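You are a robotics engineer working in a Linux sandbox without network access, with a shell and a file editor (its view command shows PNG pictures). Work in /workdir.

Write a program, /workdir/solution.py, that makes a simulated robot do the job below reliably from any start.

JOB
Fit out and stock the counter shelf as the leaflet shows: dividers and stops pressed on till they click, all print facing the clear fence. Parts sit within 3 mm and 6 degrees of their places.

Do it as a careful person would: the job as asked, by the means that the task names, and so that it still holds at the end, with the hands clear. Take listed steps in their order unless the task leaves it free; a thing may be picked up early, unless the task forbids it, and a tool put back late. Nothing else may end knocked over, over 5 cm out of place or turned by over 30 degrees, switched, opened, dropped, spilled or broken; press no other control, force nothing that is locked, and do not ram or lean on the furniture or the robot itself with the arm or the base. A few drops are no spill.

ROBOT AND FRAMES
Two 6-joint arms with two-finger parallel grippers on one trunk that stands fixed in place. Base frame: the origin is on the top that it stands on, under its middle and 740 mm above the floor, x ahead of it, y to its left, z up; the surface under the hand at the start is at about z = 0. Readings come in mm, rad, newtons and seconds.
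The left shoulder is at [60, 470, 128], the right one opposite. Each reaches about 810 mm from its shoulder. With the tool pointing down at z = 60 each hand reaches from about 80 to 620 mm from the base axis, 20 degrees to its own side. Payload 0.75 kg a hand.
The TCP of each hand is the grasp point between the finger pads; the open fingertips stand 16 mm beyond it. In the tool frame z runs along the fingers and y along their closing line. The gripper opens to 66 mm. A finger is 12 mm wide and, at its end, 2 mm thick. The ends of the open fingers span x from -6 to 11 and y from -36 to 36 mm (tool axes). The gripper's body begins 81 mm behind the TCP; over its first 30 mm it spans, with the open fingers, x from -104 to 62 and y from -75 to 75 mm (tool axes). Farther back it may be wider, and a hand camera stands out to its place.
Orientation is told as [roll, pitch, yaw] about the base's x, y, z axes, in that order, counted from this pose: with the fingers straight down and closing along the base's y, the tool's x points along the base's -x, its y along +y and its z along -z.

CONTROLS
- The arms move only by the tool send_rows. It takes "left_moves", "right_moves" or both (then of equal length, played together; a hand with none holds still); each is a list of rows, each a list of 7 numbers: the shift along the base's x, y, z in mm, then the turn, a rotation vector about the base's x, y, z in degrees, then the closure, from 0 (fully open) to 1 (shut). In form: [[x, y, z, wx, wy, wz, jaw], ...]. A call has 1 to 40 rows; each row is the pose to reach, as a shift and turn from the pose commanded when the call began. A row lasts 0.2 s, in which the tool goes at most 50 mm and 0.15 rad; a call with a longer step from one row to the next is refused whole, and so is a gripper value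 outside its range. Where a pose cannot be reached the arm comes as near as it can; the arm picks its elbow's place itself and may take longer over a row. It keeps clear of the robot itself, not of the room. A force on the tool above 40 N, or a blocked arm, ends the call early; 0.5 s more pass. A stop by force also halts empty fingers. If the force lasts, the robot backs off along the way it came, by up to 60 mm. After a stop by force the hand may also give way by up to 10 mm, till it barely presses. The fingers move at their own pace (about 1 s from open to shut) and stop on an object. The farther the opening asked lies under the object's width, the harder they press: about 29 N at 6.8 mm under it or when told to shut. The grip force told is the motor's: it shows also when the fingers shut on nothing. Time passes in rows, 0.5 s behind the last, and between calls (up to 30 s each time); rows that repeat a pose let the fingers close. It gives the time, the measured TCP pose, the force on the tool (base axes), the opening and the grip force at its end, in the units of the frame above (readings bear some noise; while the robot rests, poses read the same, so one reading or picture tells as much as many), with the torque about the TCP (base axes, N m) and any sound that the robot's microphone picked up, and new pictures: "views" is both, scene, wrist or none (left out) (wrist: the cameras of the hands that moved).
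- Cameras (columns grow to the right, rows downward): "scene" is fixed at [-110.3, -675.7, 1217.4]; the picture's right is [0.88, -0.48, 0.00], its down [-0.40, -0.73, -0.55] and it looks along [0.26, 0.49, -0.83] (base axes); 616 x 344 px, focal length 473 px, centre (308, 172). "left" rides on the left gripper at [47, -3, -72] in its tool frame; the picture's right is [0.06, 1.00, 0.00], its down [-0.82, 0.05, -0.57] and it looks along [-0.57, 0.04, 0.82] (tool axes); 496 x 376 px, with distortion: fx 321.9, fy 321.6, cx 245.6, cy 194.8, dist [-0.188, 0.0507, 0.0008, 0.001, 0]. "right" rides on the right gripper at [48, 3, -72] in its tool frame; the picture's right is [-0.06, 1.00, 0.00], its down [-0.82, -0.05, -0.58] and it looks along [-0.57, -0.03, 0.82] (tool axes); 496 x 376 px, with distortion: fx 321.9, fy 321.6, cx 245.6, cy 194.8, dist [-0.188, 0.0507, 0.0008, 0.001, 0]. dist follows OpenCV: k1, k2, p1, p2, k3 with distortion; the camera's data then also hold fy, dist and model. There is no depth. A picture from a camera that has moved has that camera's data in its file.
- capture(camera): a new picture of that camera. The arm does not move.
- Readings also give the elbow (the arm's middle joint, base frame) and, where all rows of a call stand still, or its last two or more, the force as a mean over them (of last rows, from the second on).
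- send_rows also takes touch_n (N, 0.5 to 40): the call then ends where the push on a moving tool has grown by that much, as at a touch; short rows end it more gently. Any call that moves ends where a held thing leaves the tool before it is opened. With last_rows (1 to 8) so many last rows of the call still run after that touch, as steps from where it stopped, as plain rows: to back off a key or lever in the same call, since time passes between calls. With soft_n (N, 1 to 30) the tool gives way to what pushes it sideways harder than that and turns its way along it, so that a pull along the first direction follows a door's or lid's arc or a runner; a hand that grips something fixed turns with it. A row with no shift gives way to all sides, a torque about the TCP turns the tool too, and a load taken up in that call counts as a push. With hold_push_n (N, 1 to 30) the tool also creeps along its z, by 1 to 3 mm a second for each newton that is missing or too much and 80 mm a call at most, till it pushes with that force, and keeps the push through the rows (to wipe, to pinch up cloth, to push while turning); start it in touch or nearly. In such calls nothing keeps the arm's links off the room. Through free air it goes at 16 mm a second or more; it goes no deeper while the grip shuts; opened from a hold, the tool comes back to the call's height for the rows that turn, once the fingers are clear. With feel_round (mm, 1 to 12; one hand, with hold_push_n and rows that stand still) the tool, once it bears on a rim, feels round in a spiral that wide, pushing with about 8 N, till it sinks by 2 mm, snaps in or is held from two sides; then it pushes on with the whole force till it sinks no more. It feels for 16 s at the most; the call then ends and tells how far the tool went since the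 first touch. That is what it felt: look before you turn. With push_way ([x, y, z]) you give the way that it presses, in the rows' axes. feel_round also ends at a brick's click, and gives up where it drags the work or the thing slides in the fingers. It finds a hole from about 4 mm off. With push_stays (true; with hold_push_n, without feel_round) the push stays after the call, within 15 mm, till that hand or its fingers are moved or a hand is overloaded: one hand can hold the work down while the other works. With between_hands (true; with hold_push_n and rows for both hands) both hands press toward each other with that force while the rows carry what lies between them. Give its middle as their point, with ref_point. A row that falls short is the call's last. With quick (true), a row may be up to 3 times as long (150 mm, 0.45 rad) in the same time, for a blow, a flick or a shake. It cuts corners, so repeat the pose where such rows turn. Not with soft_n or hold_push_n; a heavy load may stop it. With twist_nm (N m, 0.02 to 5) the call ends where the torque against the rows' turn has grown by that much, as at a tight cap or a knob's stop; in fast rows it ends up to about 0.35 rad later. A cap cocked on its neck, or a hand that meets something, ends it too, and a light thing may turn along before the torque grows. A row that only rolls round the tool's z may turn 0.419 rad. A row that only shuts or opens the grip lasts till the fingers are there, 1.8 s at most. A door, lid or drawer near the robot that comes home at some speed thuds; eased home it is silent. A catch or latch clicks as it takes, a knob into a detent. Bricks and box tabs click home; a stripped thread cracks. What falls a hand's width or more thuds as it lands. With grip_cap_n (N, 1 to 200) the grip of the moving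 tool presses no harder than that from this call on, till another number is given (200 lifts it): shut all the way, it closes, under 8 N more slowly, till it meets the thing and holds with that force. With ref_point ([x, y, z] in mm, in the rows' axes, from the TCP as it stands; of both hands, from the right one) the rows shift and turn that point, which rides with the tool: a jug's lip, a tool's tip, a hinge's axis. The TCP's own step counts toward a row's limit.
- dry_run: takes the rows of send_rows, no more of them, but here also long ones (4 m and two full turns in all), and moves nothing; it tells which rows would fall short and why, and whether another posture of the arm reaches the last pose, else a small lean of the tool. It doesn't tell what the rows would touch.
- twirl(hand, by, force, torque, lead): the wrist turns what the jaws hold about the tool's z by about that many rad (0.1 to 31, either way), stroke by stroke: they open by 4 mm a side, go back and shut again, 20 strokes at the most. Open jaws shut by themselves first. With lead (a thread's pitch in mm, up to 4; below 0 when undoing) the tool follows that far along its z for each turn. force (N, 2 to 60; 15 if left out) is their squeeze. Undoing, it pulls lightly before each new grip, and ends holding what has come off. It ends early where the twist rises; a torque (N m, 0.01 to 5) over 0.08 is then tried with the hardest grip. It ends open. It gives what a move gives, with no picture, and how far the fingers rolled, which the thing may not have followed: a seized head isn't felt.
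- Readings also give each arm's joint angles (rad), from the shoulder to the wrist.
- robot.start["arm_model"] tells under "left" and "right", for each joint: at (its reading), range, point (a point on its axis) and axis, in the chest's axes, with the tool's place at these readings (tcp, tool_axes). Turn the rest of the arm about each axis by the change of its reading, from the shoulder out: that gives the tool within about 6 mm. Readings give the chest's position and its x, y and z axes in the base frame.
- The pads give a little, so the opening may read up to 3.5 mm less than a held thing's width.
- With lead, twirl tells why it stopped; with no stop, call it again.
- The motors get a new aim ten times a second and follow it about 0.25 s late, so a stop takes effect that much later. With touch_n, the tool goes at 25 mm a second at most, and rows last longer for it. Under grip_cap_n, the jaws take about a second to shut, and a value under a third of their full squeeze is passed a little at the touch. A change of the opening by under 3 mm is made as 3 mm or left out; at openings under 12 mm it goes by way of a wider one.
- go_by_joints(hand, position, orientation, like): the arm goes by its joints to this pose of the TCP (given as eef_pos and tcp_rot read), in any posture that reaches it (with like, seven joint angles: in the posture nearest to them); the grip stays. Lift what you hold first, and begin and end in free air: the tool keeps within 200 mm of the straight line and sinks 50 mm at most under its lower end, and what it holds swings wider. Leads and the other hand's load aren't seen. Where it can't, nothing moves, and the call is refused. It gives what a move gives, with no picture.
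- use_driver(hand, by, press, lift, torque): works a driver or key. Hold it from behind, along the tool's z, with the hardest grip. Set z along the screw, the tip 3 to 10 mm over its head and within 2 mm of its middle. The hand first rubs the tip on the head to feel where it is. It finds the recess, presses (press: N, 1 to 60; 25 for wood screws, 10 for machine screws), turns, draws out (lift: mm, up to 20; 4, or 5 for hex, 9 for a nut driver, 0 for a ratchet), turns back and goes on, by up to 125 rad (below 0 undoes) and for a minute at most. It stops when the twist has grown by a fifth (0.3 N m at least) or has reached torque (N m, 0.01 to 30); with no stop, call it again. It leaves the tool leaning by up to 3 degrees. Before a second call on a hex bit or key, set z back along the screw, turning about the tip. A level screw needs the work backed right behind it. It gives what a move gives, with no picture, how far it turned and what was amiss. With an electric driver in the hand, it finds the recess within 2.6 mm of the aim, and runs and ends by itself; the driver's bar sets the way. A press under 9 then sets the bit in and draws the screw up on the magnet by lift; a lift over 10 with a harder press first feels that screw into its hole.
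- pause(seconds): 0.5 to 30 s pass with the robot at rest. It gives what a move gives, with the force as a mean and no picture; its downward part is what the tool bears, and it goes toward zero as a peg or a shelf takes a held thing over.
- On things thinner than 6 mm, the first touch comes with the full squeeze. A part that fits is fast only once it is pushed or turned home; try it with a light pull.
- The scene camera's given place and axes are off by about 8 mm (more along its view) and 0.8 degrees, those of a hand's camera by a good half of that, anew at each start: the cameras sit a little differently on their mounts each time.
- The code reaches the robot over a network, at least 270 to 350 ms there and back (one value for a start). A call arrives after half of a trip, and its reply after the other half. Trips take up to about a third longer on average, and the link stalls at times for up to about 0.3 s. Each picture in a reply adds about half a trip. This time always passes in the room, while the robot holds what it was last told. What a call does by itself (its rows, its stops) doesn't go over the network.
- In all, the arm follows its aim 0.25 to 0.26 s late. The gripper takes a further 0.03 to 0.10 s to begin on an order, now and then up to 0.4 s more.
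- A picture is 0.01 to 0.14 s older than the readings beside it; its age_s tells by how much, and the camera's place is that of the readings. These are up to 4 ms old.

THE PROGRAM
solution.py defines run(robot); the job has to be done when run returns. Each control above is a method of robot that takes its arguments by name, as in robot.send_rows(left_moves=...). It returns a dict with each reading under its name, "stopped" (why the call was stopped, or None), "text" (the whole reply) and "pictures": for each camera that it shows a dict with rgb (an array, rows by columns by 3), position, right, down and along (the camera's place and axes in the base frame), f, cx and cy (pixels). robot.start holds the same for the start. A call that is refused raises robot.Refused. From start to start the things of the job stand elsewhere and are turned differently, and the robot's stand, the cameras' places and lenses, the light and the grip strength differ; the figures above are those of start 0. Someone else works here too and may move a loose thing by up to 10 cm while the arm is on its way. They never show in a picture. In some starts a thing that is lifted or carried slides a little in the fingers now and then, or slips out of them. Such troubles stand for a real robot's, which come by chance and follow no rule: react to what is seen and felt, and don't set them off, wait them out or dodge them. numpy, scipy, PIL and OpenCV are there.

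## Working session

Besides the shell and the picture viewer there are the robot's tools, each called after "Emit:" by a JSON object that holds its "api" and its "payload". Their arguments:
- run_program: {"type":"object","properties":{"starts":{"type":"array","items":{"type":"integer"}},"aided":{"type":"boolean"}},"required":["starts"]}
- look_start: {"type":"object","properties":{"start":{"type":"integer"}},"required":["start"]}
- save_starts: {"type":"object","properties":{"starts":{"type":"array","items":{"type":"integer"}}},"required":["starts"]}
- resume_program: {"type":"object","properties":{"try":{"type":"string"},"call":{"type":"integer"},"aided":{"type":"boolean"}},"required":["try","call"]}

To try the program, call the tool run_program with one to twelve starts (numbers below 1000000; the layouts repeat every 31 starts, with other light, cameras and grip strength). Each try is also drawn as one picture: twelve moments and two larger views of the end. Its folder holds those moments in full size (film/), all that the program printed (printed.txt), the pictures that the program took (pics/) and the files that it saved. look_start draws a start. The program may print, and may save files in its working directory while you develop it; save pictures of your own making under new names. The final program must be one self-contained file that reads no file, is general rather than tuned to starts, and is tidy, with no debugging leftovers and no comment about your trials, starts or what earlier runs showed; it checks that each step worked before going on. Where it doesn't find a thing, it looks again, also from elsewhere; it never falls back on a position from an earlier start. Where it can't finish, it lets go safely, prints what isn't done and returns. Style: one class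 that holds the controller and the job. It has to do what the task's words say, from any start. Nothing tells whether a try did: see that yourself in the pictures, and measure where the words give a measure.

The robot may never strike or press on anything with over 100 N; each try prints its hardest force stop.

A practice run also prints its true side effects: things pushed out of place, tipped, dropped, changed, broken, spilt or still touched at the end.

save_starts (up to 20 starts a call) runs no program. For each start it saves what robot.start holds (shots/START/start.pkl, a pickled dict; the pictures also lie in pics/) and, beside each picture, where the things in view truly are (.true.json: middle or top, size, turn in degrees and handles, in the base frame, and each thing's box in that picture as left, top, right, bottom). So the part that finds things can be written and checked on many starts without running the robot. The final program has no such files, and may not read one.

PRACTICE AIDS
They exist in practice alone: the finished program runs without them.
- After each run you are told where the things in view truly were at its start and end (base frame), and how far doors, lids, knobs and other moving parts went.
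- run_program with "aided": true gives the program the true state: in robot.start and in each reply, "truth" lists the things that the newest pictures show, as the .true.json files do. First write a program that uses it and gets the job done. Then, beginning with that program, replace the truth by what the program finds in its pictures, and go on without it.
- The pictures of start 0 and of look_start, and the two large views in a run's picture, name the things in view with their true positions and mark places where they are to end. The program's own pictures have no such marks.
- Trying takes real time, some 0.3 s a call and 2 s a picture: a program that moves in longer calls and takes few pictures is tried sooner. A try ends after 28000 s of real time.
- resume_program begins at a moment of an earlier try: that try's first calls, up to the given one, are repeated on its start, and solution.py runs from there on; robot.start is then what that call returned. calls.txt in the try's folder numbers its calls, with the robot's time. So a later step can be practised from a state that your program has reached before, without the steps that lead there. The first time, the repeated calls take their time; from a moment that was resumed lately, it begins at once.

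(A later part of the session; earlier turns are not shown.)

```bash
cd /workdir && cat src/d_paths.py src/d_plan.py
```

```text
# ---------------------------------------------------------------- paths

TRUNK = [solid(np.eye(4), (-250, -36, 0), (24, 36, 800)),
         *[solid(about('z', degrees), (-r, -.42 * r, 0), (r, .42 * r, top))
           for r, top in ((51, 48), (38, 115)) for degrees in (0, 45, 90, 135)]]
UNSEEN_TABLE = [solid(np.eye(4), (-100, -900, 0), (900, 900, 150)), solid(np.eye(4), (480, -900, 0), (900, 900, 265))]
SIGHT = 20.0
FLOOR = 88.0
CHANCE = np.random.default_rng(0)


def tool_pose(position, yaw, pitch=0.0):
    return shift(*position) @ about('z', yaw) @ about('y', pitch) @ DOWN


def looking_pose(hand, target, distance, azimuth, elevation):
    """The tool's pose that shows the target in the free part of the hand's picture."""
    T = tool_pose(target, azimuth, elevation + SIGHT - 90)
    return T @ shift(*(-hand.camera[:3, 3] - distance * about('y', -SIGHT)[:3, 2]))


def spaced(arm, waypoints, pace):
    """Joint angles along the waypoints, about pace mm apart."""
    dense = [waypoints[0]]
    for a, b in zip(waypoints, waypoints[1:]):
        dense += list(np.linspace(a, b, 2 + int(np.abs(b - a).max() / .1))[1:])
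    poses = [forward(arm, q)[0] for q in dense]
    steps = [difference(b, a) for a, b in zip(poses, poses[1:])]
    lengths = np.cumsum([0] + [max(norm(d[:3]), 330 * norm(d[3:]), 1e-6) for d in steps])
    marks = np.linspace(0, lengths[-1], 2 + int(lengths[-1] / pace))[1:]
    return np.array([np.interp(marks, lengths, joint) for joint in np.array(dense).T]).T


def rows_to(arm, start, aims, jaw):
    """The rows that lead from one set of joint angles to each of the others."""
    steps = [difference(forward(arm, aim)[0], forward(arm, start)[0]) for aim in aims]
    return [[*map(float, np.r_[step[:3], np.degrees(step[3:])]), jaw] for step in steps]


def nearest_joints(arm, T, q, slack):
    """Joint angles near q that bring the tool to T or, at the end of its reach, within the slack of it; else None."""
    exact = solve_joints(arm, T, q)
    if exact is not None:
        return exact
    near = least_squares(lambda x: difference(T, forward(arm, x)[0]) * POSE_WEIGHTS, np.clip(q, *arm.limits.T),
                         bounds=arm.limits.T, max_nfev=20)
    return near.x if norm(near.fun) < slack else None


def straight_line(arm, q, goal):
    """Joint angles that lead the tool straight to the goal, or None."""
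    start = forward(arm, q)[0]
    way, line = difference(goal, start), []
    for part in np.linspace(0, 1, 2 + int(max(norm(way[:3]), 200 * norm(way[3:])) / 15))[1:]:
        q = nearest_joints(arm, moved(start, way * part), q, 5)
        if q is None:
            return None
        line.append(q)
    return line


def hand_solids(hand):
    """The gripper and what it holds, in the tool's frame."""
    held = solids_of(hand.held.kind, hand.held.pose) if hand.held else []
    return np.array([*gripper_solids(hand.opening), *held])


def link_solid(a, b, radius):
    way = (b - a) / norm(b - a)
    side = np.cross(way, (0, 0, 1) if abs(way[2]) < .9 else (1, 0, 0))
    side /= norm(side)
    return solid(pose(np.c_[way, side, np.cross(way, side)], a), (-radius,) * 3, (norm(b - a) + radius, radius, radius))


def arm_solids(arm, q, opening):
    T, _, points = forward(arm, q)
    corners = [points[1] * (1, 1, 0), *points[1:5]]
    return [*T @ gripper_solids(opening), *[link_solid(a, b, 42) for a, b in zip(corners, corners[1:])]]


def arm_room(arm, carried, q, solids):
    """The tool's pose, and how far the forearm and what it carries are from the solids and from the table."""
    T, _, joints = forward(arm, q)
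    moving = np.array([*T @ carried, link_solid(joints[2], joints[4], 36)])
    return Record(pose=T, gap=clearance(moving, solids), height=lowest(moving))


def raised(arm, q, height, pull):
    """The posture with the wrist that much higher and nearer its shoulder, or None."""
    T, _, joints = forward(arm, q)
    out = (joints[4] - joints[1]) * (1, 1, 0)
    return solve_joints(arm, shift(*(UP * height - pull * out / norm(out))) @ T, q)


def grow_route(arm, outs, ins, free):
    """Lengthens the ways out of the start and out of the goal by random steps till two of them join; or None."""
    trees, fold = (outs, ins), max(TIGHT_FOLD, outs[0][0][2], ins[0][0][2])
    for count in range(1600):
        near, far = trees[count % 2], trees[1 - count % 2]
        way = near[int(len(near) * CHANCE.random() ** .5)]
        q = np.clip(way[-1] + CHANCE.normal(size=6) * CHANCE.choice([.05, .12, .3]), *arm.limits.T)
        if q[2] <= fold and abs(q[3]) < 1.5 and free(way[-1], q):
            near.append([*way, q])
            if free(q, far[-1][-1]):
                route = [*outs[-1], *ins[-1][::-1]]
                for k in range(len(route) - 2, 0, -1):
                    if free(route[k - 1], route[k + 1]):
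                        del route[k]
                return route[1:]
    return None


def find_route(arm, carried, start, goal, solids, floor, margin=30.0):
    """Waypoints in joint angles from start to goal that keep the margin and the floor, as far as the two ends allow."""
    solids = np.array(solids)
    ends = [arm_room(arm, carried, q, solids) for q in (start, goal)]

    def free(a, b):
        for q in spaced(arm, [a, b], 20):
            room, gap, height = arm_room(arm, carried, q, solids), margin, floor
            for end in ends:
                way = difference(room.pose, end.pose)
                gap = min(gap, min(end.gap, .75 * end.gap) - 1.5 + .1 * norm(way[:3]))
                height = min(height, end.height - 3 + 2 * max(0, norm(way[:2]) + 100 * norm(way[3:]) - 15))
            if room.gap < gap or room.height < height:
                return False
        return True

    def exits(q):
        lifted = [raised(arm, q, height, pull) for height, pull in
                  ((50, 0), (100, 0), (60, 40), (150, 0), (130, 70), (200, 130), (120, 170), (0, 110), (260, 220))]
        backed = solve_joints(arm, forward(arm, q)[0] @ shift(z=-90), q)
        return [q] + [end for end in (*lifted[:2], backed, *lifted[2:]) if end is not None and free(q, end)]

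    if free(start, goal):
        return [goal]
    outs, ins = exits(start), exits(goal)
    pairs = sorted(itertools.product(enumerate(outs), enumerate(ins)), key=lambda pair: pair[0][0] + pair[1][0])
    for (_, a), (_, b) in pairs:
        if free(a, b):
            return [a, b, goal]
    for (_, a), (_, b) in pairs[::3]:
        folded = [np.r_[q[0], -.45, 1.6, 0, 1.9, q[5]] for q in (a, b)]
        if free(a, folded[0]) and free(*folded) and free(folded[1], b):
            return [a, *folded, b, goal]
    return grow_route(arm, [[start, q] for q in outs], [[goal, q] for q in ins], free)


# ---------------------------------------------------------------- calibration

def corrected_arm(hand, errors):
    """The arm up to the true fingers, given the errors of its six joints and of its camera's mount."""
    mount = hand.camera @ from_twist(errors[6:]) @ inverse(hand.camera)
    return Record(**{**vars(hand.model), 'zero': hand.model.zero - errors[:6],
                     'tool': hand.model.tool @ mount})


ERROR_SPREAD = np.array([.03, .015, .015, .05, .05, .05, 4, 4, 6, .006, .006, .006])
SIGHTING_SPREAD = np.array([.6, .6, .6, .002, .002, .002])


def make_sighting(view, fit):
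    """The shelf as the camera sees it, and the weights for a misfit, taken in the shelf's frame."""
    camera = inverse(fit.pose) @ view.pose
    R = camera[:3, :3]
    carry = np.block([[R, np.cross(camera[:3, 3], R.T).T], [np.zeros((3, 3)), R]]) * SIGHTING_SPREAD
    covariance = np.linalg.inv(fit.information) + carry @ carry.T
    return Record(hand=view.hand, q=view.q, shelf=inverse(camera), weights=np.linalg.inv(np.linalg.cholesky(covariance)))


def fit_errors(hands, sightings, shelf):
    """The errors of each arm and the shelf's pose that explain the sightings, and each one's misfit."""
    def misfits(x):
        arms = {hand.name: corrected_arm(hand, errors * ERROR_SPREAD) for hand, errors in zip(hands, x[3:].reshape(-1, 12))}
        T = on_table(*x[:3])
        return np.array([s.weights @ twist_in(T, forward(arms[s.hand.name], s.q)[0] @ s.hand.camera @ s.shelf, T)
                         for s in sightings])

    def residuals(x):
        rows = misfits(x)
        squares = (rows ** 2).sum(1, keepdims=True) / 30 + 1e-9
        return np.r_[(rows * np.sqrt(np.log1p(squares) / squares)).ravel(), x[3:]]

    x = np.concatenate([[*shelf[:2, 3], heading(shelf)], *[hand.errors / ERROR_SPREAD for hand in hands]])
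    x = least_squares(lambda x: np.r_[misfits(x).ravel(), x[3:]], x, loss='soft_l1', f_scale=3, max_nfev=15).x
    x = least_squares(residuals, x, max_nfev=15).x
    return x[3:].reshape(-1, 12) * ERROR_SPREAD, on_table(*x[:3]), np.linalg.norm(misfits(x), axis=1)


# ---------------------------------------------------------------- grasps

# Where each part belongs, in the shelf's frame and in the leaflet's order.
PLACES = {
    'stop': [shift(x, STUD_Y, DECK) for x in STUDS],
    'divider': [shift(x, RAIL_Y, DECK) @ about('z', 90) for x in RAILS],
    'fence': [shift(0, FENCE_Y, DECK)],
    **{kind: [shift(x, PACK_Y, DECK)] for kind, x in zip(PACK_SIZES, STUDS)},
    'header': [shift(0, HEADER_Y, DECK)],
}
RACKED = {'fence': shift(0, -HOLDER_SLOTS, HOLDER_FLOOR), 'header': shift(0, HOLDER_SLOTS, HOLDER_FLOOR)}
STEPS = [('stop',), ('divider',), ('fence',), tuple(PACK_SIZES), ('header',)]
PRINTED, CLICKING, PANELS = (*PACK_SIZES, 'header'), ('stop', 'divider'), ('fence', 'header')

# For a part that stands: the fingertips' height on it and their places along it, the tool's greatest lean,
# the play on each side as they come down, and the heights over its seat at which it arrives and enters its place.
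HOLDS = {
    'stop': Record(height=22, along=(0,), lean=30, play=9, hover=40, entry=8),
    'divider': Record(height=35, along=(0, 38), lean=45, play=9, hover=40, entry=8),
    'fence': Record(height=23.5, along=(0, 30, 55, 65, 75, 85, 95, 105), lean=40, play=6, hover=40, entry=10),
    'header': Record(height=112, along=(0, 20, 40, 60), lean=35, play=10, hover=45, entry=20),
    'green': Record(height=47, along=(0, 12, 25), lean=60, play=10.5, hover=70, entry=11),
    'blue': Record(height=68, along=(0, 8), lean=60, play=10.5, hover=70, entry=11),
    'red': Record(height=54, along=(0, 10, 18), lean=60, play=10.5, hover=70, entry=11),
}
RISE = 40.0
RELEASE = 10.0
DETOUR = 8.0
HARD = 24.0
DOUBT = 5.0
PATIENCE = 12
SHELF_LEEWAY = 40.0
SPARE_TRAVEL = np.array([.008, .05, .03, .05, .04, .1])


def make_grasp(tips, lean, width, play, cost):
    """A grasp whose fingertips lie at the pose tips, in the part's frame, and close along its y."""
    return Record(pose=tips @ about('y', lean) @ DOWN @ shift(*-TIP), tips=tips[:3, 3], width=width,
                  opening=min(width + 2 * play, FULL_OPENING), cost=cost + (lean / 15) ** 2, square=True)


def standing_grasps(kind):
    hold, (a, b, _) = HOLDS[kind], SHAPES[kind].high
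    places, leans = {side * x for x in hold.along for side in (1, -1)}, range(-hold.lean, hold.lean + 1, 5)
    ways = [(yaw, 2 * b if kind in PACK_SIZES else 3.5) for yaw in (0, 180)]
    grasps = [make_grasp(about('z', yaw) @ shift(x, 0, hold.height), lean, width, hold.play, (3 * x / a) ** 2)
              for (yaw, width), x, lean in itertools.product(ways, places, leans)]
    grasps = [grasp for grasp in grasps if clearance(grasp.pose @ GRIPPER_BODY, SHAPES[kind].solids) > 8]
    return sorted(grasps, key=lambda grasp: grasp.cost)


def lying_grasps():
    """Grasps across the foot of a stop that lies on its side."""
    T = lying('stop')
    foot = apply(T, (0, 0, 7))
    grasps = [make_grasp(inverse(T) @ shift(0, foot[1], 3.5 + 5.5 * np.sin(np.radians(abs(lean)))) @ about('z', yaw)
                         @ about('x', skew), lean, 32, 9, (skew / 5) ** 2)
              for yaw in (90, 270) for lean in range(-40, 41, 5) for skew in (0, 5, -5, 10, -10)]
    return sorted(grasps, key=lambda grasp: grasp.cost)


STANDING_GRASPS = {kind: standing_grasps(kind) for kind in HOLDS}
LYING_GRASPS = {'stop': lying_grasps()}


def stands(T):
    return T[2, 2] > .9


def grasps_at(kind, T):
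    return STANDING_GRASPS[kind] if stands(T) else LYING_GRASPS.get(kind, [])


def skewed_grasps(kind, T):
    """Grasps that are turned about the upright against the part's faces: good enough to move it."""
    grasps = []
    for grasp, skew in itertools.product(grasps_at(kind, T), (10, -10, 20, -20, 30, -30)):
        skewed = twisted(shift(*grasp.tips), np.r_[NOWHERE, T[2, :3] * np.radians(skew)], grasp.pose)
        opening = min(grasp.opening + abs(skew), FULL_OPENING)
        if clearance(skewed @ gripper_solids(opening), SHAPES[kind].solids) > 2:
            grasps.append(Record(**{**vars(grasp), 'pose': skewed, 'opening': opening, 'square': False,
                                    'cost': grasp.cost + (skew / 7) ** 2}))
    return sorted(grasps, key=lambda grasp: grasp.cost)


def standing_grasp(kind, grasp):
    return kind not in LYING_GRASPS or abs(grasp.pose[1, 1]) > .7


def fit_to_insert(kind, grasp):
    """A part that has to click is pushed home only by a grasp over its middle."""
    return grasp.square and (kind not in CLICKING or (standing_grasp(kind, grasp) and abs(grasp.tips[0]) < 10))


def held_grasp(grasp, in_hand):
    """The grasp as it has turned out, given the part's pose in the hand."""
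    return Record(**{**vars(grasp), 'pose': inverse(in_hand), 'tips': apply(inverse(in_hand), TIP), 'cost': 0.0})


def reaching_joints(arm, T, opening, solids, rise=RISE, room=2.5):
    """The joint angles at this pose if the tool can come straight down to it from that much higher, else None."""
    q = natural_joints(arm, T)
    if q is None or np.min([q - arm.limits[:, 0], arm.limits[:, 1] - q] - SPARE_TRAVEL) < 0:
        return None
    lifts = np.array([shift(z=z) @ T for z in (0, rise / 2, rise)])[:, None]
    body = arm_room(arm, GRIPPER_BODY, q, solids)
    free = (body.gap > 2 * room and body.height > 15 and clearance(lifts @ GRIPPER_BODY, solids) > 2 * room
            and clearance(lifts @ finger_solids(opening), solids) > room)
    return q if free and solve_joints(arm, shift(z=rise) @ T, q) is not None else None


def cramped(arm, q):
    """Whether the gripper comes so near the robot's body that the robot may refuse the posture."""
    return q[2] > TIGHT_FOLD or clearance(forward(arm, q)[0] @ gripper_solids(FULL_OPENING), TRUNK) < 20


def strain(q):
    """The cost of working near the end of the shoulder's swing."""
    return max(0, (q[0] - WIDEST_SWING + .045) / .01) ** 2


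def pinched(in_hand, grasp):
    """The part's pose in the hand once the shut fingers have squared and centred it."""
    way = in_hand[:3, :3] @ np.round(grasp.pose[:3, 1])
    tips = apply(in_hand, grasp.tips)
    return rigid(shift(tips[0], 0, tips[2]) @ pose(turn(np.cross(way, (0, 1, 0)))) @ shift(*-tips) @ in_hand)


def can_share(giver, taker):
    """Whether both grippers find room on the part."""
    if clearance(giver.grasp.pose @ GRIPPER_BODY, taker.grasp.pose @ GRIPPER_BODY) < 20:
        return False
    coming = [taker.grasp.pose @ shift(z=-back) @ gripper_solids(taker.grasp.opening) for back in (0, RISE)]
    return clearance(coming, giver.grasp.pose @ gripper_solids(giver.grasp.width + RELEASE)) > 5


def meeting_poses(kind, giver, taker, solids):
    """Poses in the air at which a part can pass from one hold (hand and grasp) to the other."""
    holds = (giver, taker)
    tips = (giver.grasp.tips + taker.grasp.tips) / 2
    wrists = [apply(hold.grasp.pose, (0, 0, -200)) - tips for hold in holds]
    across = unit(wrists[0] - wrists[1]) * SIDE[giver.hand.name]
    ahead = unit(np.cross(across, wrists[0] + wrists[1]))
    upright = inverse(pose(np.c_[ahead, across, np.cross(ahead, across)], tips))
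    for (x, y, z), yaw, pitch in MEETINGS:
        T = shift(x, y, z) @ about('z', yaw) @ about('y', pitch) @ upright
        if lowest(solids_of(kind, T)) < FLOOR + 12 or clearance(solids_of(kind, T), solids) < 40:
            continue
        postures = [natural_joints(hold.hand.arm, T @ hold.grasp.pose) for hold in holds]
        if all(q is not None and abs(q[3]) < 1.35
               and np.min([q - hold.hand.arm.limits[:, 0], hold.hand.arm.limits[:, 1] - q]) > .1
               and solve_joints(hold.hand.arm, T @ hold.grasp.pose @ shift(z=-2 * RISE), q) is not None
               and (room := arm_room(hold.hand.arm, gripper_solids(hold.grasp.opening), q, solids)).gap > 40
               and room.height > FLOOR for hold, q in zip(holds, postures)):
            yield T


MEETINGS = [((x, y, z), yaw, pitch) for z in (140, 190, 240, 290) for yaw in (0, 25, -25) for pitch in (0, -20)
            for x in (300, 370, 230) for y in (0, 60, -60)]


# ---------------------------------------------------------------- where to look from

SURVEY = [(240, -30, 0), (450, -8, 0), (450, 22, 0), (240, 25, 0), (320, -15, -150), (330, 40, -70), (450, 48, 0),
          (460, 66, -70), (460, 72, 0), (430, 72, 85), (320, 50, 150), (240, 72, 35), (260, 62, 0)]
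SECOND_SURVEY = [(340, -40, 50), (440, 5, 60), (340, 10, 0), (440, 35, -50), (440, 40, 130), (340, 55, 20),
                 (450, 70, 150), (340, 72, -110), (220, 45, 100), (220, 0, -90)]
SHELF_VIEWS = [(0, 42, 400), (35, 55, 330), (70, 65, 300), (130, 75, 290), (0, 70, 290), (-30, 50, 330),
               (-70, 60, 320), (-130, 75, 290)]
OUTLOOKS = list(itertools.product(range(0, 360, 20), ((70, 240), (50, 230), (32, 230), (60, 320), (40, 310), (25, 320),
                                                      (50, 420), (32, 420))))
ROUGH_VIEW = np.array([12, 12, 10, .045, .045, .05])
TRUE_VIEW = np.array([2.5, 2.5, 2.5, .008, .008, .008])
IN_HAND = np.array([4, .4, 4, .012, .08, .012])
IN_OTHER_HAND = np.array([5, 5, 5, .05, .05, .05])
ON_TABLE = np.array([7, 7, 2, .01, .01, .08])
ON_SHELF = np.array([2.5, 2.5, 1.5, .01, .01, .04])
NEAR_GUESS = np.array([3, 3, 3, .03, .03, .03])
LEAST_SCORE = .4
FINE = np.array([.5, .5, 1.5, .012, .012, .006])
FAIR = np.array([1.5, 1.5, 1.5, .03, .03, .025])
FREE = (50, 50, 50, .3, .3, .3)
WIDE = (24, 12, 6, 3, 2)


def tipped(kind, seat, end, inset):
    """A panel's seat, tipped so that the corner at this end (1 or -1; 0 for none) is lowest and inset in its slot."""
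    half = SHAPES[kind].high[0]
    return seat @ shift(end * (half - inset)) @ pose(turn((0, 4 * end / half, 0))) @ shift(-end * half)


def make_way(thing, cost=np.inf, first=None, last=None, spot=None):
    """How a thing is moved: from the first hold to the last, which may be the other hand's, or to a spot."""
    return Record(thing=thing, cost=cost, first=first, last=last, spot=spot)


def cheapest(options):
    return min(options, key=lambda option: option.cost, default=make_way(None))


def make_thing(kind, base=None, T=np.eye(4)):
    """A thing whose pose is given on its base: a hand, another thing, or None for the table."""
    return Record(kind=kind, base=base, pose=T, lost=base is None, print_known=kind not in PRINTED, home=False)
```

```bash
cd /workdir && cat src/e_control.py
```

```text
# ---------------------------------------------------------------- the controller and the job

class ShelfFitter:
    def __init__(self, robot):
        self.robot, self.hands, self.clicked, self.shelf_slid = robot, [], False, False
        for name in HANDS:
            model = make_arm(robot.start['arm_model'][name], np.array(robot.start['chest position']))
            self.hands.append(Record(name=name, model=model, arm=model, errors=np.zeros(12), jaw=0.0,
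                                     lead=np.zeros(6), held=None, grasp=None))
        self.read(robot.start)
        for hand in self.hands:
            hand.aim, hand.sight = hand.q.copy(), make_view(robot.start['pictures'][hand.name])
            hand.camera = inverse(self.pose_of(hand)) @ hand.sight.pose
        self.body = TRUNK + [solid(shift(*hand.model.points[1][:2]), (-a, -a, 0), (a, a, top))
                             for hand in self.hands for a, top in ((72, 12), (48, 165))]
        self.fixtures, self.views = self.body + UNSEEN_TABLE, []
        self.permitted, self.attempt, self.setbacks = {}, None, []
        self.shelf, self.holder = make_thing('shelf'), make_thing('holder')
        self.things = [self.shelf, self.holder,
                       *[make_thing(kind, self.holder, T) for kind, T in RACKED.items()],
                       *[make_thing(kind) for kind in (*PACK_SIZES, *CLICKING) for _ in PLACES[kind]]]

    # ------------------------------------------------------------ where things are

    def other(self, hand):
        return self.hands[hand is self.hands[0]]

    def pose_of(self, item):
        """The pose of a hand's tool or of a thing."""
        if item is None:
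            return np.eye(4)
        return forward(item.arm, item.q)[0] if hasattr(item, 'arm') else self.pose_of(item.base) @ item.pose

    def put(self, thing, T, base):
        thing.base, thing.pose = base, rigid(inverse(self.pose_of(base)) @ T)

    def lose(self, thing):
        self.put(thing, self.pose_of(thing), None)
        thing.lost, thing.home = True, False

    def shape_of(self, thing):
        """The thing's shape with all that it carries."""
        shape = SHAPES[thing.kind]
        for part in self.things:
            if part.base is thing:
                shape = joined(shape, SHAPES[part.kind], part.pose)
        return shape

    def solids(self, *but):
        """The fixtures and all things whose place is known, but for these and what they carry."""
        unknown = [*but, *[thing for thing in self.things if thing.lost]]
        return self.fixtures + [box for thing in self.things
                                if not any(item is thing or item is thing.base for item in unknown)
                                for box in solids_of(thing.kind, self.pose_of(thing))]

    def solids_of_arm(self, hand):
        return arm_solids(hand.arm, hand.q, hand.opening)

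    def floor(self):
        """The height that a travelling hand keeps: above all things whose place is unknown."""
        return max([FLOOR] + [self.shape_of(thing).high[2] + 12 for thing in self.things if thing.lost])

    # ------------------------------------------------------------ moving

    def read(self, reply):
        self.reply = reply
        self.clicked |= 'snap' in str(reply.get('heard'))
        for hand in self.hands:
            R = Rotation.from_euler('xyz', reply[f'{hand.name}_tcp_rot']).as_matrix()
            q = np.array(reply[f'{hand.name}_joint angles'])[JOINTS]
            T, J, _ = forward(hand.model, q)
            error = difference(pose(R, reply[f'{hand.name}_eef_pos']) @ DOWN, T) * POSE_WEIGHTS
            J = J * POSE_WEIGHTS[:, None]
            hand.q = q + np.linalg.solve(J.T @ J + 25 * np.eye(6), J.T @ error)
            hand.opening = reply[f'{hand.name}_opening']
            hand.force = np.array(reply[f'{hand.name}_contact_force'])

    def send(self, hand, aims, **options):
        """Commands these joint angles in turn. False if the arm was stopped."""
        aims = [np.r_[min(aim[0], WIDEST_SWING + .003), aim[1:]] for aim in aims]
        aims = [q for a, b in zip([hand.aim, *aims], aims) for q in spaced(hand.model, [a, b], 46)]
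        for first in range(0, len(aims), 40):
            rows = rows_to(hand.model, hand.aim, aims[first:first + 40], hand.jaw)
            self.read(self.robot.send_rows(**{f'{hand.name}_moves': rows}, **options))
            hand.aim = aims[first + len(rows) - 1]
            if self.reply['stopped'] or ('out of reach' in self.reply['text'] and np.abs(hand.aim - hand.q).max() > .1):
                hand.aim = hand.q.copy()
                return False
        return True

    def permits(self, hand, q):
        """Whether the robot lets the arm take this posture, with a little to spare."""
        waypoints, key = [hand.q, raised(hand.arm, q, 60, -30), raised(hand.arm, q, -3, 3)], (hand.name, *q.round(2))
        if any(waypoint is None for waypoint in waypoints):
            return False
        if key not in self.permitted:
            rows = rows_to(hand.model, hand.aim, spaced(hand.model, waypoints, 90), hand.jaw)
            self.permitted[key] = f'{len(rows)} (row' not in self.robot.dry_run(**{f'{hand.name}_moves': rows})['text']
        return self.permitted[key]

    def follow(self, hand, waypoints, pace=40.0, **options):
        """Leads the joints along the waypoints, pace mm a row, with each aim ahead by the joint's dead band."""
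        start, lead, aims = hand.q, hand.lead, []
        hand.aim, path = start + lead, spaced(hand.model, [start, *waypoints], pace)
        for before, q in zip([start, *path], path):
            lead = np.clip(lead + 8 * (q - before), -DEAD_BAND, DEAD_BAND)
            aims.append(q + lead)
        done = self.send(hand, aims + aims[-1:], **options)
        slack = np.clip(hand.aim - hand.q, -.8 * DEAD_BAND, .8 * DEAD_BAND)
        stuck = (np.abs(hand.q - start) < .002) & (np.abs(path - start).max() < .3)
        hand.lead = np.where(stuck, slack, lead) if done else np.zeros(6)
        return done

    def glide(self, hand, goal, pace=12.0, **options):
        """Takes the tool to the goal in a straight line."""
        line = straight_line(hand.arm, hand.q, goal)
        return line is not None and self.follow(hand, line, pace, **options)

    def settle(self, hand, goal, point=TIP, within=FINE):
        """Trims the joints till the point, given in the tool's frame, lies at its goal. The wrist does most."""
        for _ in range(8):
            error = difference(goal @ shift(*point), self.pose_of(hand) @ shift(*point)) / within
            if np.abs(error).max() < 1:
                return True
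            J = jacobian_at(hand.arm, hand.q, point) / np.array(within)[:, None]
            step = np.linalg.solve(J.T @ J + np.diag(1 / TRIM ** 2), J.T @ error)
            against = (step * hand.lead < 0) & (np.abs(step) < .35 * DEAD_BAND)
            step = np.linalg.solve(J.T @ J + np.diag(1 / TRIM ** 2 + 1e9 * against), J.T @ error)
            if not self.follow(hand, [hand.q + step], 12) or norm(hand.force) > 14:
                return False
        return False

    def relax(self, hand):
        """Ends the push of a hand that bears on something."""
        self.send(hand, [hand.q + hand.lead])

    def set_opening(self, hand, opening):
        if abs(hand.jaw - (1 - opening / FULL_OPENING)) > .005:
            hand.jaw = float(1 - opening / FULL_OPENING)
            self.send(hand, [hand.aim] * 2)

    def travel(self, hand, goal):
        """Takes the hand round all obstacles to the goal, a pose or joint angles."""
        q = goal if goal.ndim == 1 else natural_joints(hand.arm, goal)
        solids = self.solids(hand) + self.solids_of_arm(self.other(hand))
        route = None if q is None else find_route(hand.arm, hand_solids(hand), hand.q, q, solids, self.floor())
        return route is not None and self.follow(hand, route)

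    def park(self, hand):
        T = tool_pose((330, SIDE[hand.name] * 520, 330), 0)
        return norm(self.pose_of(hand)[:3, 3] - T[:3, 3]) < 40 or self.travel(hand, T)

    # ------------------------------------------------------------ looking

    def capture(self, hand):
        view = make_view(self.robot.capture(camera=hand.name)['pictures'][hand.name])
        view.hand, view.q, view.others = hand, hand.q.copy(), self.solids_of_arm(self.other(hand))
        view.pose = self.pose_of(hand) @ hand.camera
        view.covered = finger_cover(view, self.pose_of(hand), hand.opening)
        return view

    def find_fingers(self, hand):
        """Measures where the open fingers stand before the hand's camera."""
        view, T = self.capture(hand), self.pose_of(hand)
        hand.sight.covered, view.covered = view.covered, np.zeros_like(view.covered)
        fit = best_fit([view], finger_edges(hand.opening), T, T, (6, 6, 8, .006, .006, .006), 12, WIDE)
        if fit.score > .7:
            hand.camera = inverse(fit.pose) @ T @ hand.camera
            hand.arm = corrected_arm(hand, hand.errors)
        return fit.score > .7

    def look_from(self, hand, poses):
        """A view from the first of these tool poses that the hand gets to, or None."""
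        for T in poses:
            if self.travel(hand, T):
                return self.capture(hand)
        return None

    def look_at(self, target, worth):
        """A view of the target by an empty hand, from where a picture would have the greatest worth; or None."""
        options = []
        for hand in self.hands:
            if hand.held is None:
                busy = self.solids_of_arm(self.other(hand)) if self.other(hand).held else []
                solids, gripper = np.array(self.solids() + busy), gripper_solids(FULL_OPENING)
                for azimuth, (elevation, distance) in OUTLOOKS:
                    q = natural_joints(hand.arm, looking_pose(hand, target, distance, azimuth, elevation))
                    room = None if q is None else arm_room(hand.arm, gripper, q, solids)
                    if room and room.gap > 35 and room.height > self.floor() - 10:
                        view = Record(**{**vars(hand.sight), 'pose': room.pose @ hand.camera, 'others': busy})
                        options.append((worth(view), hand, q))
        for value, hand, q in sorted(options, key=lambda option: -option[0])[:8]:
            if self.other(hand).held is None:
                self.park(self.other(hand))
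            if value > 0 and self.travel(hand, q):
                self.set_opening(hand, FULL_OPENING)
                return self.capture(hand)
        return None

    def refit(self, views, thing, spread, tries=8):
        """Corrects the thing's pose by the views. False if they don't show it near there."""
        T, shape = self.pose_of(thing), self.shape_of(thing)
        held = thing.base is views[0].hand
        frame = self.pose_of(thing.base) @ shift(*TIP) if held else shift(*apply(T, SHAPES[thing.kind].middle))
        fit = best_fit(views, shape, T, frame, spread, tries, WIDE, self.solids(thing))
        seen = fit.score > LEAST_SCORE and fit.count > 15
        if seen:
            self.put(thing, fit.pose, thing.base)
        return seen

    def register(self, view, thing):
        """Corrects the view's pose by a thing. False if it doesn't show the thing."""
        T = self.pose_of(thing)
        fit = best_fit([view], self.shape_of(thing), T, view.pose, 1.5 * TRUE_VIEW, 6, WIDE, self.solids(thing))
        seen = fit.score > LEAST_SCORE and fit.count > (100 if thing is self.shelf else 40)
        if seen:
            view.pose = T @ inverse(fit.pose) @ view.pose
        return seen

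    def sweep(self, hand, stations):
        """Views of the table from stations given as radius and azimuth about the shoulder, and the hand's roll."""
        views, side = [], SIDE[hand.name]
        for radius, azimuth, roll in stations:
            place = apply(on_table(*hand.model.points[1][:2], -side * azimuth), (radius, 0, 305))
            views.append(self.look_from(hand, [tool_pose(place, -side * (azimuth + roll))]))
        self.park(hand)
        return [view for view in views if view]

    # ------------------------------------------------------------ taking stock

    def survey(self):
        """Calibrates the hands and looks over the table."""
        for hand in self.hands:
            self.park(hand)
        for hand in self.hands:
            for yaw in (0, -60, 60):
                if self.travel(hand, tool_pose((300, SIDE[hand.name] * 400, 320), yaw * SIDE[hand.name])):
                    if self.find_fingers(hand):
                        break
            views = self.sweep(hand, SURVEY)
            hand.table = table_tint(views)
            self.views += views
        if not self.calibrate():
            self.survey_again()
            require(self.calibrate(), 'the shelf was not found')
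        self.fixtures = self.body + find_leaflets(self.views)
        self.find_lost(self.views, WORK_AREA)
        if any(thing.lost for thing in self.things):
            self.survey_again()
            self.find_lost(self.views, WORK_AREA)

    def survey_again(self):
        for hand in self.hands:
            self.park(self.other(hand))
            self.views += self.sweep(hand, SECOND_SURVEY)

    def calibrate(self):
        """Finds the shelf and, from how the cameras see it, the errors of both arms."""
        shape, trials = SHAPES['shelf'], []
        for _, place in likely_places('shelf', self.views, WORK_AREA, 1):
            for view, way in itertools.product(best_views(self.views, shape, place, [], 3), EITHER_WAY):
                trials.append((best_fit([view], shape, place @ way, view.pose, ROUGH_VIEW, 10, WIDE).score, place @ way))
        if not trials or max(score for score, _ in trials) < .55:
            return False
        shelf = max(trials, key=lambda trial: trial[0])[1]
        for hand in self.hands:
            middle = shelf[:3, 3] + UP * DECK
            x, y, _ = middle - hand.model.points[1]
            for azimuth, elevation, distance in SHELF_VIEWS:
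                azimuth = np.degrees(np.arctan2(y, x)) - SIDE[hand.name] * azimuth
                view = self.look_from(hand, [looking_pose(hand, middle, distance + more, azimuth, elevation - more / 8)
                                             for more in (0, 60, 130, 200)])
                self.views += [view] if view else []
            self.park(hand)
        sightings = {}
        for count, tries, spread in ((3, 12, ROUGH_VIEW), (6, 5, ROUGH_VIEW / 3), (14, 1, ROUGH_VIEW / 6)):
            for hand in self.hands:
                for view in best_views([v for v in self.views if v.hand is hand], shape, shelf, [], count):
                    if id(view) not in sightings:
                        fit = best_fit([view], shape, shelf, view.pose, spread, tries, WIDE[2 * (tries == 1):])
                        fit = fit_shape([view], shape, fit.pose, fit.pose, FREE, (3, 2))
                        if fit.score > .55 and fit.count > 300:
                            sightings[id(view)] = make_sighting(view, fit)
            if not sightings:
                return False
            errors, shelf, _ = fit_errors(self.hands, list(sightings.values()), shelf)
            for hand, own in zip(self.hands, errors):
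                hand.errors, hand.arm = own, corrected_arm(hand, own)
            for view in self.views:
                view.pose = forward(view.hand.arm, view.q)[0] @ view.hand.camera
        self.shelf.pose, self.shelf.lost = shelf, False
        return all(sum(s.hand is hand for s in sightings.values()) >= 3 for hand in self.hands)

    def find_lost(self, views, area):
        """Places the lost things where the views suggest them and a close look bears that out."""
        for kind in SEARCHES:
            alike = [thing for thing in self.things if thing.kind == kind]
            lost = [thing for thing in alike if thing.lost]
            fits = search(kind, self.shape_of(lost[0]), views, area, 2 * len(alike) + 1, self.solids()) if lost else []
            for fit in fits:
                taken = kind in PLACES and clearance(solids_of(kind, fit.pose), self.solids()) < -4
                if lost and fit.score > .25 and not taken:
                    thing = lost[-1]
                    thing.pose, thing.lost, thing.print_known = fit.pose, False, kind not in PRINTED
                    thing.lost = not self.inspect(thing)
                    lost = lost if thing.lost else lost[:-1]

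    def view_of(self, thing, earlier=()):
        """A close view of the thing, from elsewhere than the earlier ones; or None."""
        T, shape, blockers = self.pose_of(thing), self.shape_of(thing), self.solids(thing)
        return self.look_at(apply(T, shape.middle), lambda view: view_worth(view, shape, T, blockers) * apart(view, earlier))

    def inspect(self, thing):
        """Takes a close look at the thing. False if it isn't there."""
        view = self.view_of(thing)
        return view is not None and self.refit([view], thing, ON_TABLE)

    def search_again(self, thing, widely):
        """Looks for a lost thing round where it was, or all over the table."""
        for hand in self.hands:
            self.park(hand)
        if widely:
            views = [view for hand in self.hands if hand.held is None for view in self.sweep(hand, SURVEY + SECOND_SURVEY)]
            return self.find_lost(views, WORK_AREA)
        spot, views = thing.pose[:3, 3] * (1, 1, 0), []
        cells = plan_cells(spot - 130, spot + 131, 20, 26).reshape(-1, 3)
        shown = np.zeros(len(cells))

        def showing(view):
            return in_sight(view, cells) & ~hidden(view.pose[:3, 3], cells, self.solids() + view.others)

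        def worth(view):
            return showing(view) @ .4 ** shown * apart(view, views) * -view.pose[2, 2] / norm(view.pose[:3, 3] - spot) ** .5

        while len(views) < 3 and (view := self.look_at(spot, worth)):
            views.append(view)
            shown += showing(view)
        reach = 130 + 2 * norm(SHAPES[thing.kind].high[:2])
        return self.find_lost(views, (spot - reach, spot + reach))

    def read_print(self, thing):
        """Looks at the thing's faces till it is sure which one bears the print, and makes that its front."""
        T, blockers, views = self.pose_of(thing), self.solids(thing), []

        def worth(view):
            way = view.pose[:3, 3] - apply(T, SHAPES[thing.kind].middle)
            shown = len(face_points(view, thing.kind, T, np.sign(way @ T[:3, 1]), blockers))
            return shown * abs(way @ T[:3, 1]) * apart(view, views) / norm(way) ** 1.5

        for least in (.4, .4, .3, .1):
            view = self.look_at(apply(T, SHAPES[thing.kind].high * (0, 0, .6)), worth)
            require(view, f'the faces of the {thing.kind} cannot be seen')
            views.append(view)
            self.expect(view, thing)
            T = self.pose_of(thing)
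            evidence = print_evidence(views, thing.kind, T, blockers)
            if abs(evidence) > least:
                thing.pose, thing.print_known = thing.pose @ EITHER_WAY[int(evidence < 0)], True
                return
        require(False, f'the print on the {thing.kind} cannot be made out')

    def expect(self, view, thing):
        """Corrects the pose of a thing that stands on the table, or of what it stands in; else that is lost."""
        whole = thing.base if thing.base is self.holder or thing.home else thing
        if not self.refit([view], whole, ON_TABLE):
            self.lose(whole)
        require(not whole.lost, f'the {whole.kind} is not where it was')
```

```bash
cd /workdir && sed -n 1,250p src/f_job.py
```

```text
    # ------------------------------------------------------------ planning

    def doubt(self, hand, T):
        """The added cost of a tool pose near those at which something has gone wrong."""
        return DOUBT * sum(other is hand and norm(difference(T, at) * POSE_WEIGHTS) < 30 for other, at in self.setbacks)

    def holds(self, thing, poses, grasps, rise=RISE, hands=None, releasing=False):
        """The holds (hand, grasp, pose on the shelf) in which a hand can come down at these poses, easiest first."""
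        solids, found, tight = np.array(self.solids(thing)), [], 0
        for grasp, hand, T in itertools.product(grasps, hands or self.hands, poses):
            q = reaching_joints(hand.arm, T @ grasp.pose, grasp.width + RELEASE if releasing else grasp.opening, solids, rise)
            if q is not None and (not cramped(hand.arm, q) or (tight < 16 and self.permits(hand, q))):
                found.append(Record(hand=hand, grasp=grasp, seat=inverse(self.shelf.pose) @ T,
                                    cost=grasp.cost + strain(q) + self.doubt(hand, T @ grasp.pose)))
                tight += cramped(hand.arm, q)
        return sorted(found, key=lambda hold: hold.cost)

    def beginnings(self, thing, grasps=grasps_at):
        T = self.pose_of(thing)
        held = [Record(hand=hand, grasp=hand.grasp, cost=0.0) for hand in self.hands if hand.held is thing]
        return held or self.holds(thing, [T], grasps(thing.kind, T))

    def endings(self, thing, seat):
        kind, rise = thing.kind, HOLDS[thing.kind].hover
        goals = [self.shelf.pose @ seat @ way for way in EITHER_WAY[:2 - (kind in PRINTED)]]
        found = [hold for hand in self.hands if hand.held is thing and fit_to_insert(kind, hand.grasp)
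                 for hold in self.holds(thing, goals, [hand.grasp], rise, [hand], True)]
        grasps = [grasp for grasp in STANDING_GRASPS[kind] if fit_to_insert(kind, grasp)]
        return sorted(found + self.holds(thing, goals, grasps, rise, None, True), key=lambda hold: hold.cost)

    def bare_spots(self, thing, upright, gap):
        """Poses on the bare table at which the thing can rest with this gap to all others."""
        cells = plan_cells((60, -540), (560, 330), 0, 6)
        bare = cv2.morphologyEx(np.uint8(bare_table(self.views, cells) > .55), cv2.MORPH_CLOSE, np.ones((3, 3)))
        room = 6 * cv2.distanceTransform(np.pad(bare, 1), cv2.DIST_L2, 3)[1:-1, 1:-1]
        spots = cells[::5, ::5][room[::5, ::5] > 12 + .6 * norm(SHAPES[thing.kind].high[:2])]
        solids = np.array(self.solids() if gap > 50 else self.solids(thing))
        for spot in sorted(spots, key=lambda spot: norm(spot[:2] - (280, 0))):
            for degrees in range(0, 360, 30):
                T = on_table(*spot[:2], degrees) @ (np.eye(4) if upright else lying(thing.kind))
                if clearance(solids_of(thing.kind, T), solids, gap + 1) > gap:
                    yield T

    def relay(self, thing, firsts, takers, cost, gap=18):
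        """The way to a spot on the table where one of the takers (holds), if any are named, can take the thing up."""
        solids = np.array(self.solids(thing))

        def serves(hold, T, room):
            q = reaching_joints(hold.hand.arm, T @ hold.grasp.pose, hold.grasp.opening, solids, room=room)
            return q is not None and not (cramped(hold.hand.arm, q) or strain(q) or self.doubt(hold.hand, T @ hold.grasp.pose))

        if firsts and thing.kind not in PANELS:
            for T in itertools.islice(self.bare_spots(thing, standing_grasp(thing.kind, firsts[0].grasp), gap), 900):
                if not takers or any(serves(taker, T, 8) for taker in takers[:8]):
                    for first in firsts[:8]:
                        if serves(first, T, 6):
                            return make_way(thing, cost + first.cost, first, spot=T)
        return make_way(thing)

    def meetings(self, thing, giver, taker):
        return (T for T in meeting_poses(thing.kind, giver, taker, np.array(self.solids(thing)))
                if not self.doubt(giver.hand, T @ giver.grasp.pose))

    def passing(self, thing, firsts, lasts, limit):
        """The cheapest way from one hand to the other that costs less than the limit."""
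        pairs = [(first, last) for first, last in itertools.product(firsts, lasts)
                 if first.hand is not last.hand and DETOUR + first.cost + last.cost < limit]
        pairs.sort(key=lambda pair: pair[0].cost + pair[1].cost)
        for first, last in itertools.islice((pair for pair in pairs[:40000] if can_share(*pair)), 30):
            if next(self.meetings(thing, first, last), None) is not None:
                return make_way(thing, DETOUR + first.cost + last.cost, first, last)
        return make_way(thing)

    def best_way(self, thing, firsts, lasts):
        """The cheapest way from a first hold to a last: direct, by a spot on the table, or from hand to hand."""
        way = cheapest(make_way(thing, first.cost + last.cost, first, last)
                       for first, last in itertools.product(firsts, lasts)
                       if first.hand is last.hand and first.grasp is last.grasp)
        if firsts and standing_grasp(thing.kind, firsts[0].grasp) and DETOUR + firsts[0].cost + lasts[0].cost < way.cost:
            way = cheapest([way, self.relay(thing, firsts, lasts, DETOUR + lasts[0].cost)])
        return cheapest([way, self.passing(thing, [first for first in firsts if first.grasp.square], lasts, way.cost)])

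    def detours(self, thing, firsts, lasts):
        """Ways that only prepare the next step: for the other hand to take the thing, or to make room round it."""
        T = self.pose_of(thing)
        if firsts:
            other = self.other(firsts[0].hand)
            takers = [Record(hand=other, grasp=grasp, cost=grasp.cost, seat=None) for grasp in
                      (STANDING_GRASPS if standing_grasp(thing.kind, firsts[0].grasp) else LYING_GRASPS)[thing.kind]]
            yield self.relay(thing, firsts, takers, HARD + lasts[0].cost)
            backs = [last for last in lasts if last.hand is not other][:60]
            way = self.passing(thing, firsts[:120], [t for t in takers if any(can_share(t, last) for last in backs)], np.inf)
            yield make_way(thing, way.cost + HARD + lasts[0].cost, way.first, way.last)
        if any(hand.held for hand in self.hands):
            return
        for blocker in self.things:
            if blocker is not thing and blocker.kind in PLACES and blocker.base is None and not blocker.lost:
                if norm(blocker.pose[:2, 3] - T[:2, 3]) < 240:
                    blocker.lost = True
                    cost = self.best_way(thing, self.beginnings(thing), lasts).cost
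                    blocker.lost = False
                    if cost < HARD:
                        yield self.relay(blocker, self.beginnings(blocker), [], 1.5 * DETOUR + cost, 75)
        if not firsts:
            yield self.relay(thing, self.beginnings(thing, skewed_grasps), lasts, HARD)

    def next_of(self, kind):
        """The parts of this kind that come next: one in a hand, else any that sit badly, else all loose ones."""
        loose = [thing for thing in self.things if thing.kind == kind and not thing.lost and not thing.home]
        held = [hand.held for hand in self.hands if hand.held]
        return held or [thing for thing in loose if thing.base is self.shelf] or loose

    def plan(self, kind):
        """The best next move for a part of this kind, beginning with the seat that is hardest to reach."""
        things = self.next_of(kind)
        require(things, f'a {kind} was not found')
        require(not self.shelf.lost, 'the shelf was not found')
        if way := self.shelf_shift():
            return way
        if things[0].kind not in self.lacking():
            return self.way_aside(things[0])
        kind = things[0].kind
        if not things[0].print_known:
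            self.read_print(things[0])
        choices = [lasts for seat in self.free_seats(kind) if (lasts := self.endings(things[0], seat))]
        require(choices, f'no hand reaches the place of the {kind}')
        lasts = min(choices, key=lambda lasts: (lasts[0].cost > DETOUR, len(lasts)))
        way, starts = make_way(None), sorted(((thing, self.beginnings(thing)) for thing in things), key=lambda s: -len(s[1]))
        for thing, firsts in starts:
            if way.cost > DETOUR + lasts[0].cost:
                way = cheapest([way, self.best_way(thing, firsts, lasts)])
        if way.cost > HARD + lasts[0].cost:
            way = cheapest([way, *self.detours(*starts[0], lasts)])
        require(way.first, f'there is no way to bring the {kind} to its place')
        return way

    def way_aside(self, thing):
        """The way for a held thing to a free spot on the table."""
        way = cheapest(self.relay(thing, self.beginnings(thing), [], 1 / gap, gap) for gap in (75, 18))
        require(way.first, f'there is no room to set the {thing.kind} down')
        return way

    def seats_cost(self, shelf):
        """How hard the hardest of the free seats is to reach with the shelf at this pose."""
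        solids = np.array([*self.fixtures, *shelf @ self.shape_of(self.shelf).solids])

        def cost_of(kind, seat):
            cost = 2 * HARD
            for grasp, hand in itertools.product(STANDING_GRASPS[kind], self.hands):
                if grasp.cost < cost and fit_to_insert(kind, grasp):
                    q = reaching_joints(hand.arm, shelf @ seat @ grasp.pose, grasp.width + RELEASE, solids, HOLDS[kind].hover)
                    cost = cost if q is None else min(cost, grasp.cost + strain(q))
            return cost

        return max(cost_of(kind, seat) for kind in PLACES for seat in self.free_seats(kind))

    def shelf_shift(self):
        """The way to slide the shelf a little, held by a fitted stop, if that brings its seats into better reach."""
        stops = sorted((thing for thing in self.things if thing.kind == 'stop' and thing.home), key=lambda s: abs(s.pose[0, 3]))
        if self.shelf_slid or not stops or not self.free_seats('fence') or any(hand.held for hand in self.hands):
            return None
        cost, solids = self.seats_cost(self.shelf.pose), np.array(self.solids(self.shelf))
        spots = [shift(*apply(about('z', degrees), (SHELF_LEEWAY, 0, 0))) @ self.shelf.pose
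                 for degrees in (0, 25, -25, 50, -50, 90, -90, 135, -135, 180) if cost > DETOUR]
        way = cheapest(make_way(None, self.seats_cost(spot), spot=spot) for spot in spots
                       if clearance(spot @ self.shape_of(self.shelf).solids, solids) > 8)
        for stop in stops if way.cost < min(cost - DETOUR / 2, 1.5 * DETOUR if self.free_seats('stop') else cost) else ():
            for hold in self.beginnings(stop):
                if reaching_joints(hold.hand.arm, way.spot @ stop.pose @ hold.grasp.pose, 20, solids) is not None:
                    return make_way(stop, way.cost, hold, spot=way.spot)
        return None

    # ------------------------------------------------------------ handling

    def grips(self, hand):
        return max(1.0, hand.grasp.width - 6) < hand.opening < hand.grasp.width + (4 if hand.grasp.square else 14)

    def close_on(self, hand, thing, grasp):
        """Takes the open fingers to the thing, shuts them on it and tells its pose in the hand."""
        goal = self.pose_of(thing) @ grasp.pose
        require(self.glide(hand, goal, 8), f'the way to the {thing.kind} is blocked')
        self.settle(hand, goal, within=FAIR)
        T, hand.grasp = self.pose_of(thing), grasp
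        in_hand = inverse(self.pose_of(hand)) @ T
        self.set_opening(hand, 0)
        self.send(hand, [hand.aim] * 2)
        if not self.grips(hand):
            self.set_opening(hand, grasp.opening)
            require(False, f'the fingers missed the {thing.kind}')
        return pinched(in_hand, grasp) if grasp.square else in_hand

    def carry(self, hand, thing, in_hand):
        hand.held, hand.grasp, thing.base, thing.pose = thing, held_grasp(hand.grasp, in_hand), hand, in_hand

    def let_go(self, hand, way):
        """Opens the fingers a little and draws them back by this shift."""
        hand.held = None
        self.relax(hand)
        self.set_opening(hand, hand.grasp.width + RELEASE if hand.grasp.square else hand.grasp.opening)
        self.glide(hand, shift(*way) @ self.pose_of(hand))

    def approach(self, hand, goal, height):
        """Begins an attempt at this tool pose: the other hand makes room, and this one comes to that height over it."""
        self.attempt = hand, goal
        self.park(self.other(hand))
        require(self.travel(hand, shift(z=height) @ goal), f'the {hand.name} hand has not got through')

    def take_hold(self, hand, thing, grasp):
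        self.approach(hand, self.pose_of(thing) @ grasp.pose, RISE)
        self.set_opening(hand, grasp.opening)
        self.expect(self.capture(hand), thing)
        above = shift(z=.7 * RISE) @ self.pose_of(thing) @ grasp.pose
        require(self.glide(hand, above), f'the {thing.kind} is out of reach')
        self.settle(hand, above, within=FAIR)
        self.expect(self.capture(hand), thing)
        return self.close_on(hand, thing, grasp)

    def pick_up(self, hand, thing, grasp):
        self.carry(hand, thing, self.take_hold(hand, thing, grasp))
        require(self.glide(hand, shift(z=RISE) @ self.pose_of(hand), 8) and self.grips(hand),
                f'the {thing.kind} was not lifted')

    def slide_shelf(self, hand, stop, grasp, spot):
        """Slides the shelf over the table by one of its stops."""
        way, self.shelf_slid = (spot - self.shelf.pose)[:3, 3], True
        self.take_hold(hand, stop, grasp)
        start = self.pose_of(hand)
        self.glide(hand, shift(*way) @ start, 4)
        self.shelf.pose = shift(*(self.pose_of(hand) - start)[:2, 3]) @ self.shelf.pose
        self.let_go(hand, UP * RISE)
        self.expect(self.capture(hand), self.shelf)

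    def look_at_load(self, hand, views):
        """Corrects the pose of what the hand holds by these views, the first of which is its own."""
        thing = hand.held
        require(self.grips(hand), f'the {thing.kind} has left the fingers')
        for scale, tries in ((.25, 4), (1, 12), (3, 40))[len(views) - 1:]:
            if self.refit(views, thing, IN_HAND * (scale, 1, scale, 1, scale, 1), tries):
                break
        hand.grasp = held_grasp(hand.grasp, thing.pose)

    def hand_over(self, giver, hold):
        thing, taker, grasp = giver.held, hold.hand, hold.grasp
        meeting = next(self.meetings(thing, Record(hand=giver, grasp=giver.grasp), hold), None)
        require(meeting is not None, f'the hands cannot meet at the {thing.kind}')
        self.approach(giver, meeting @ giver.grasp.pose, 0)
        self.look_at_load(giver, [self.capture(giver)])
        self.set_opening(taker, grasp.opening)
        for move, back in ((self.travel, 1.5 * RISE), (self.glide, .8 * RISE)):
```

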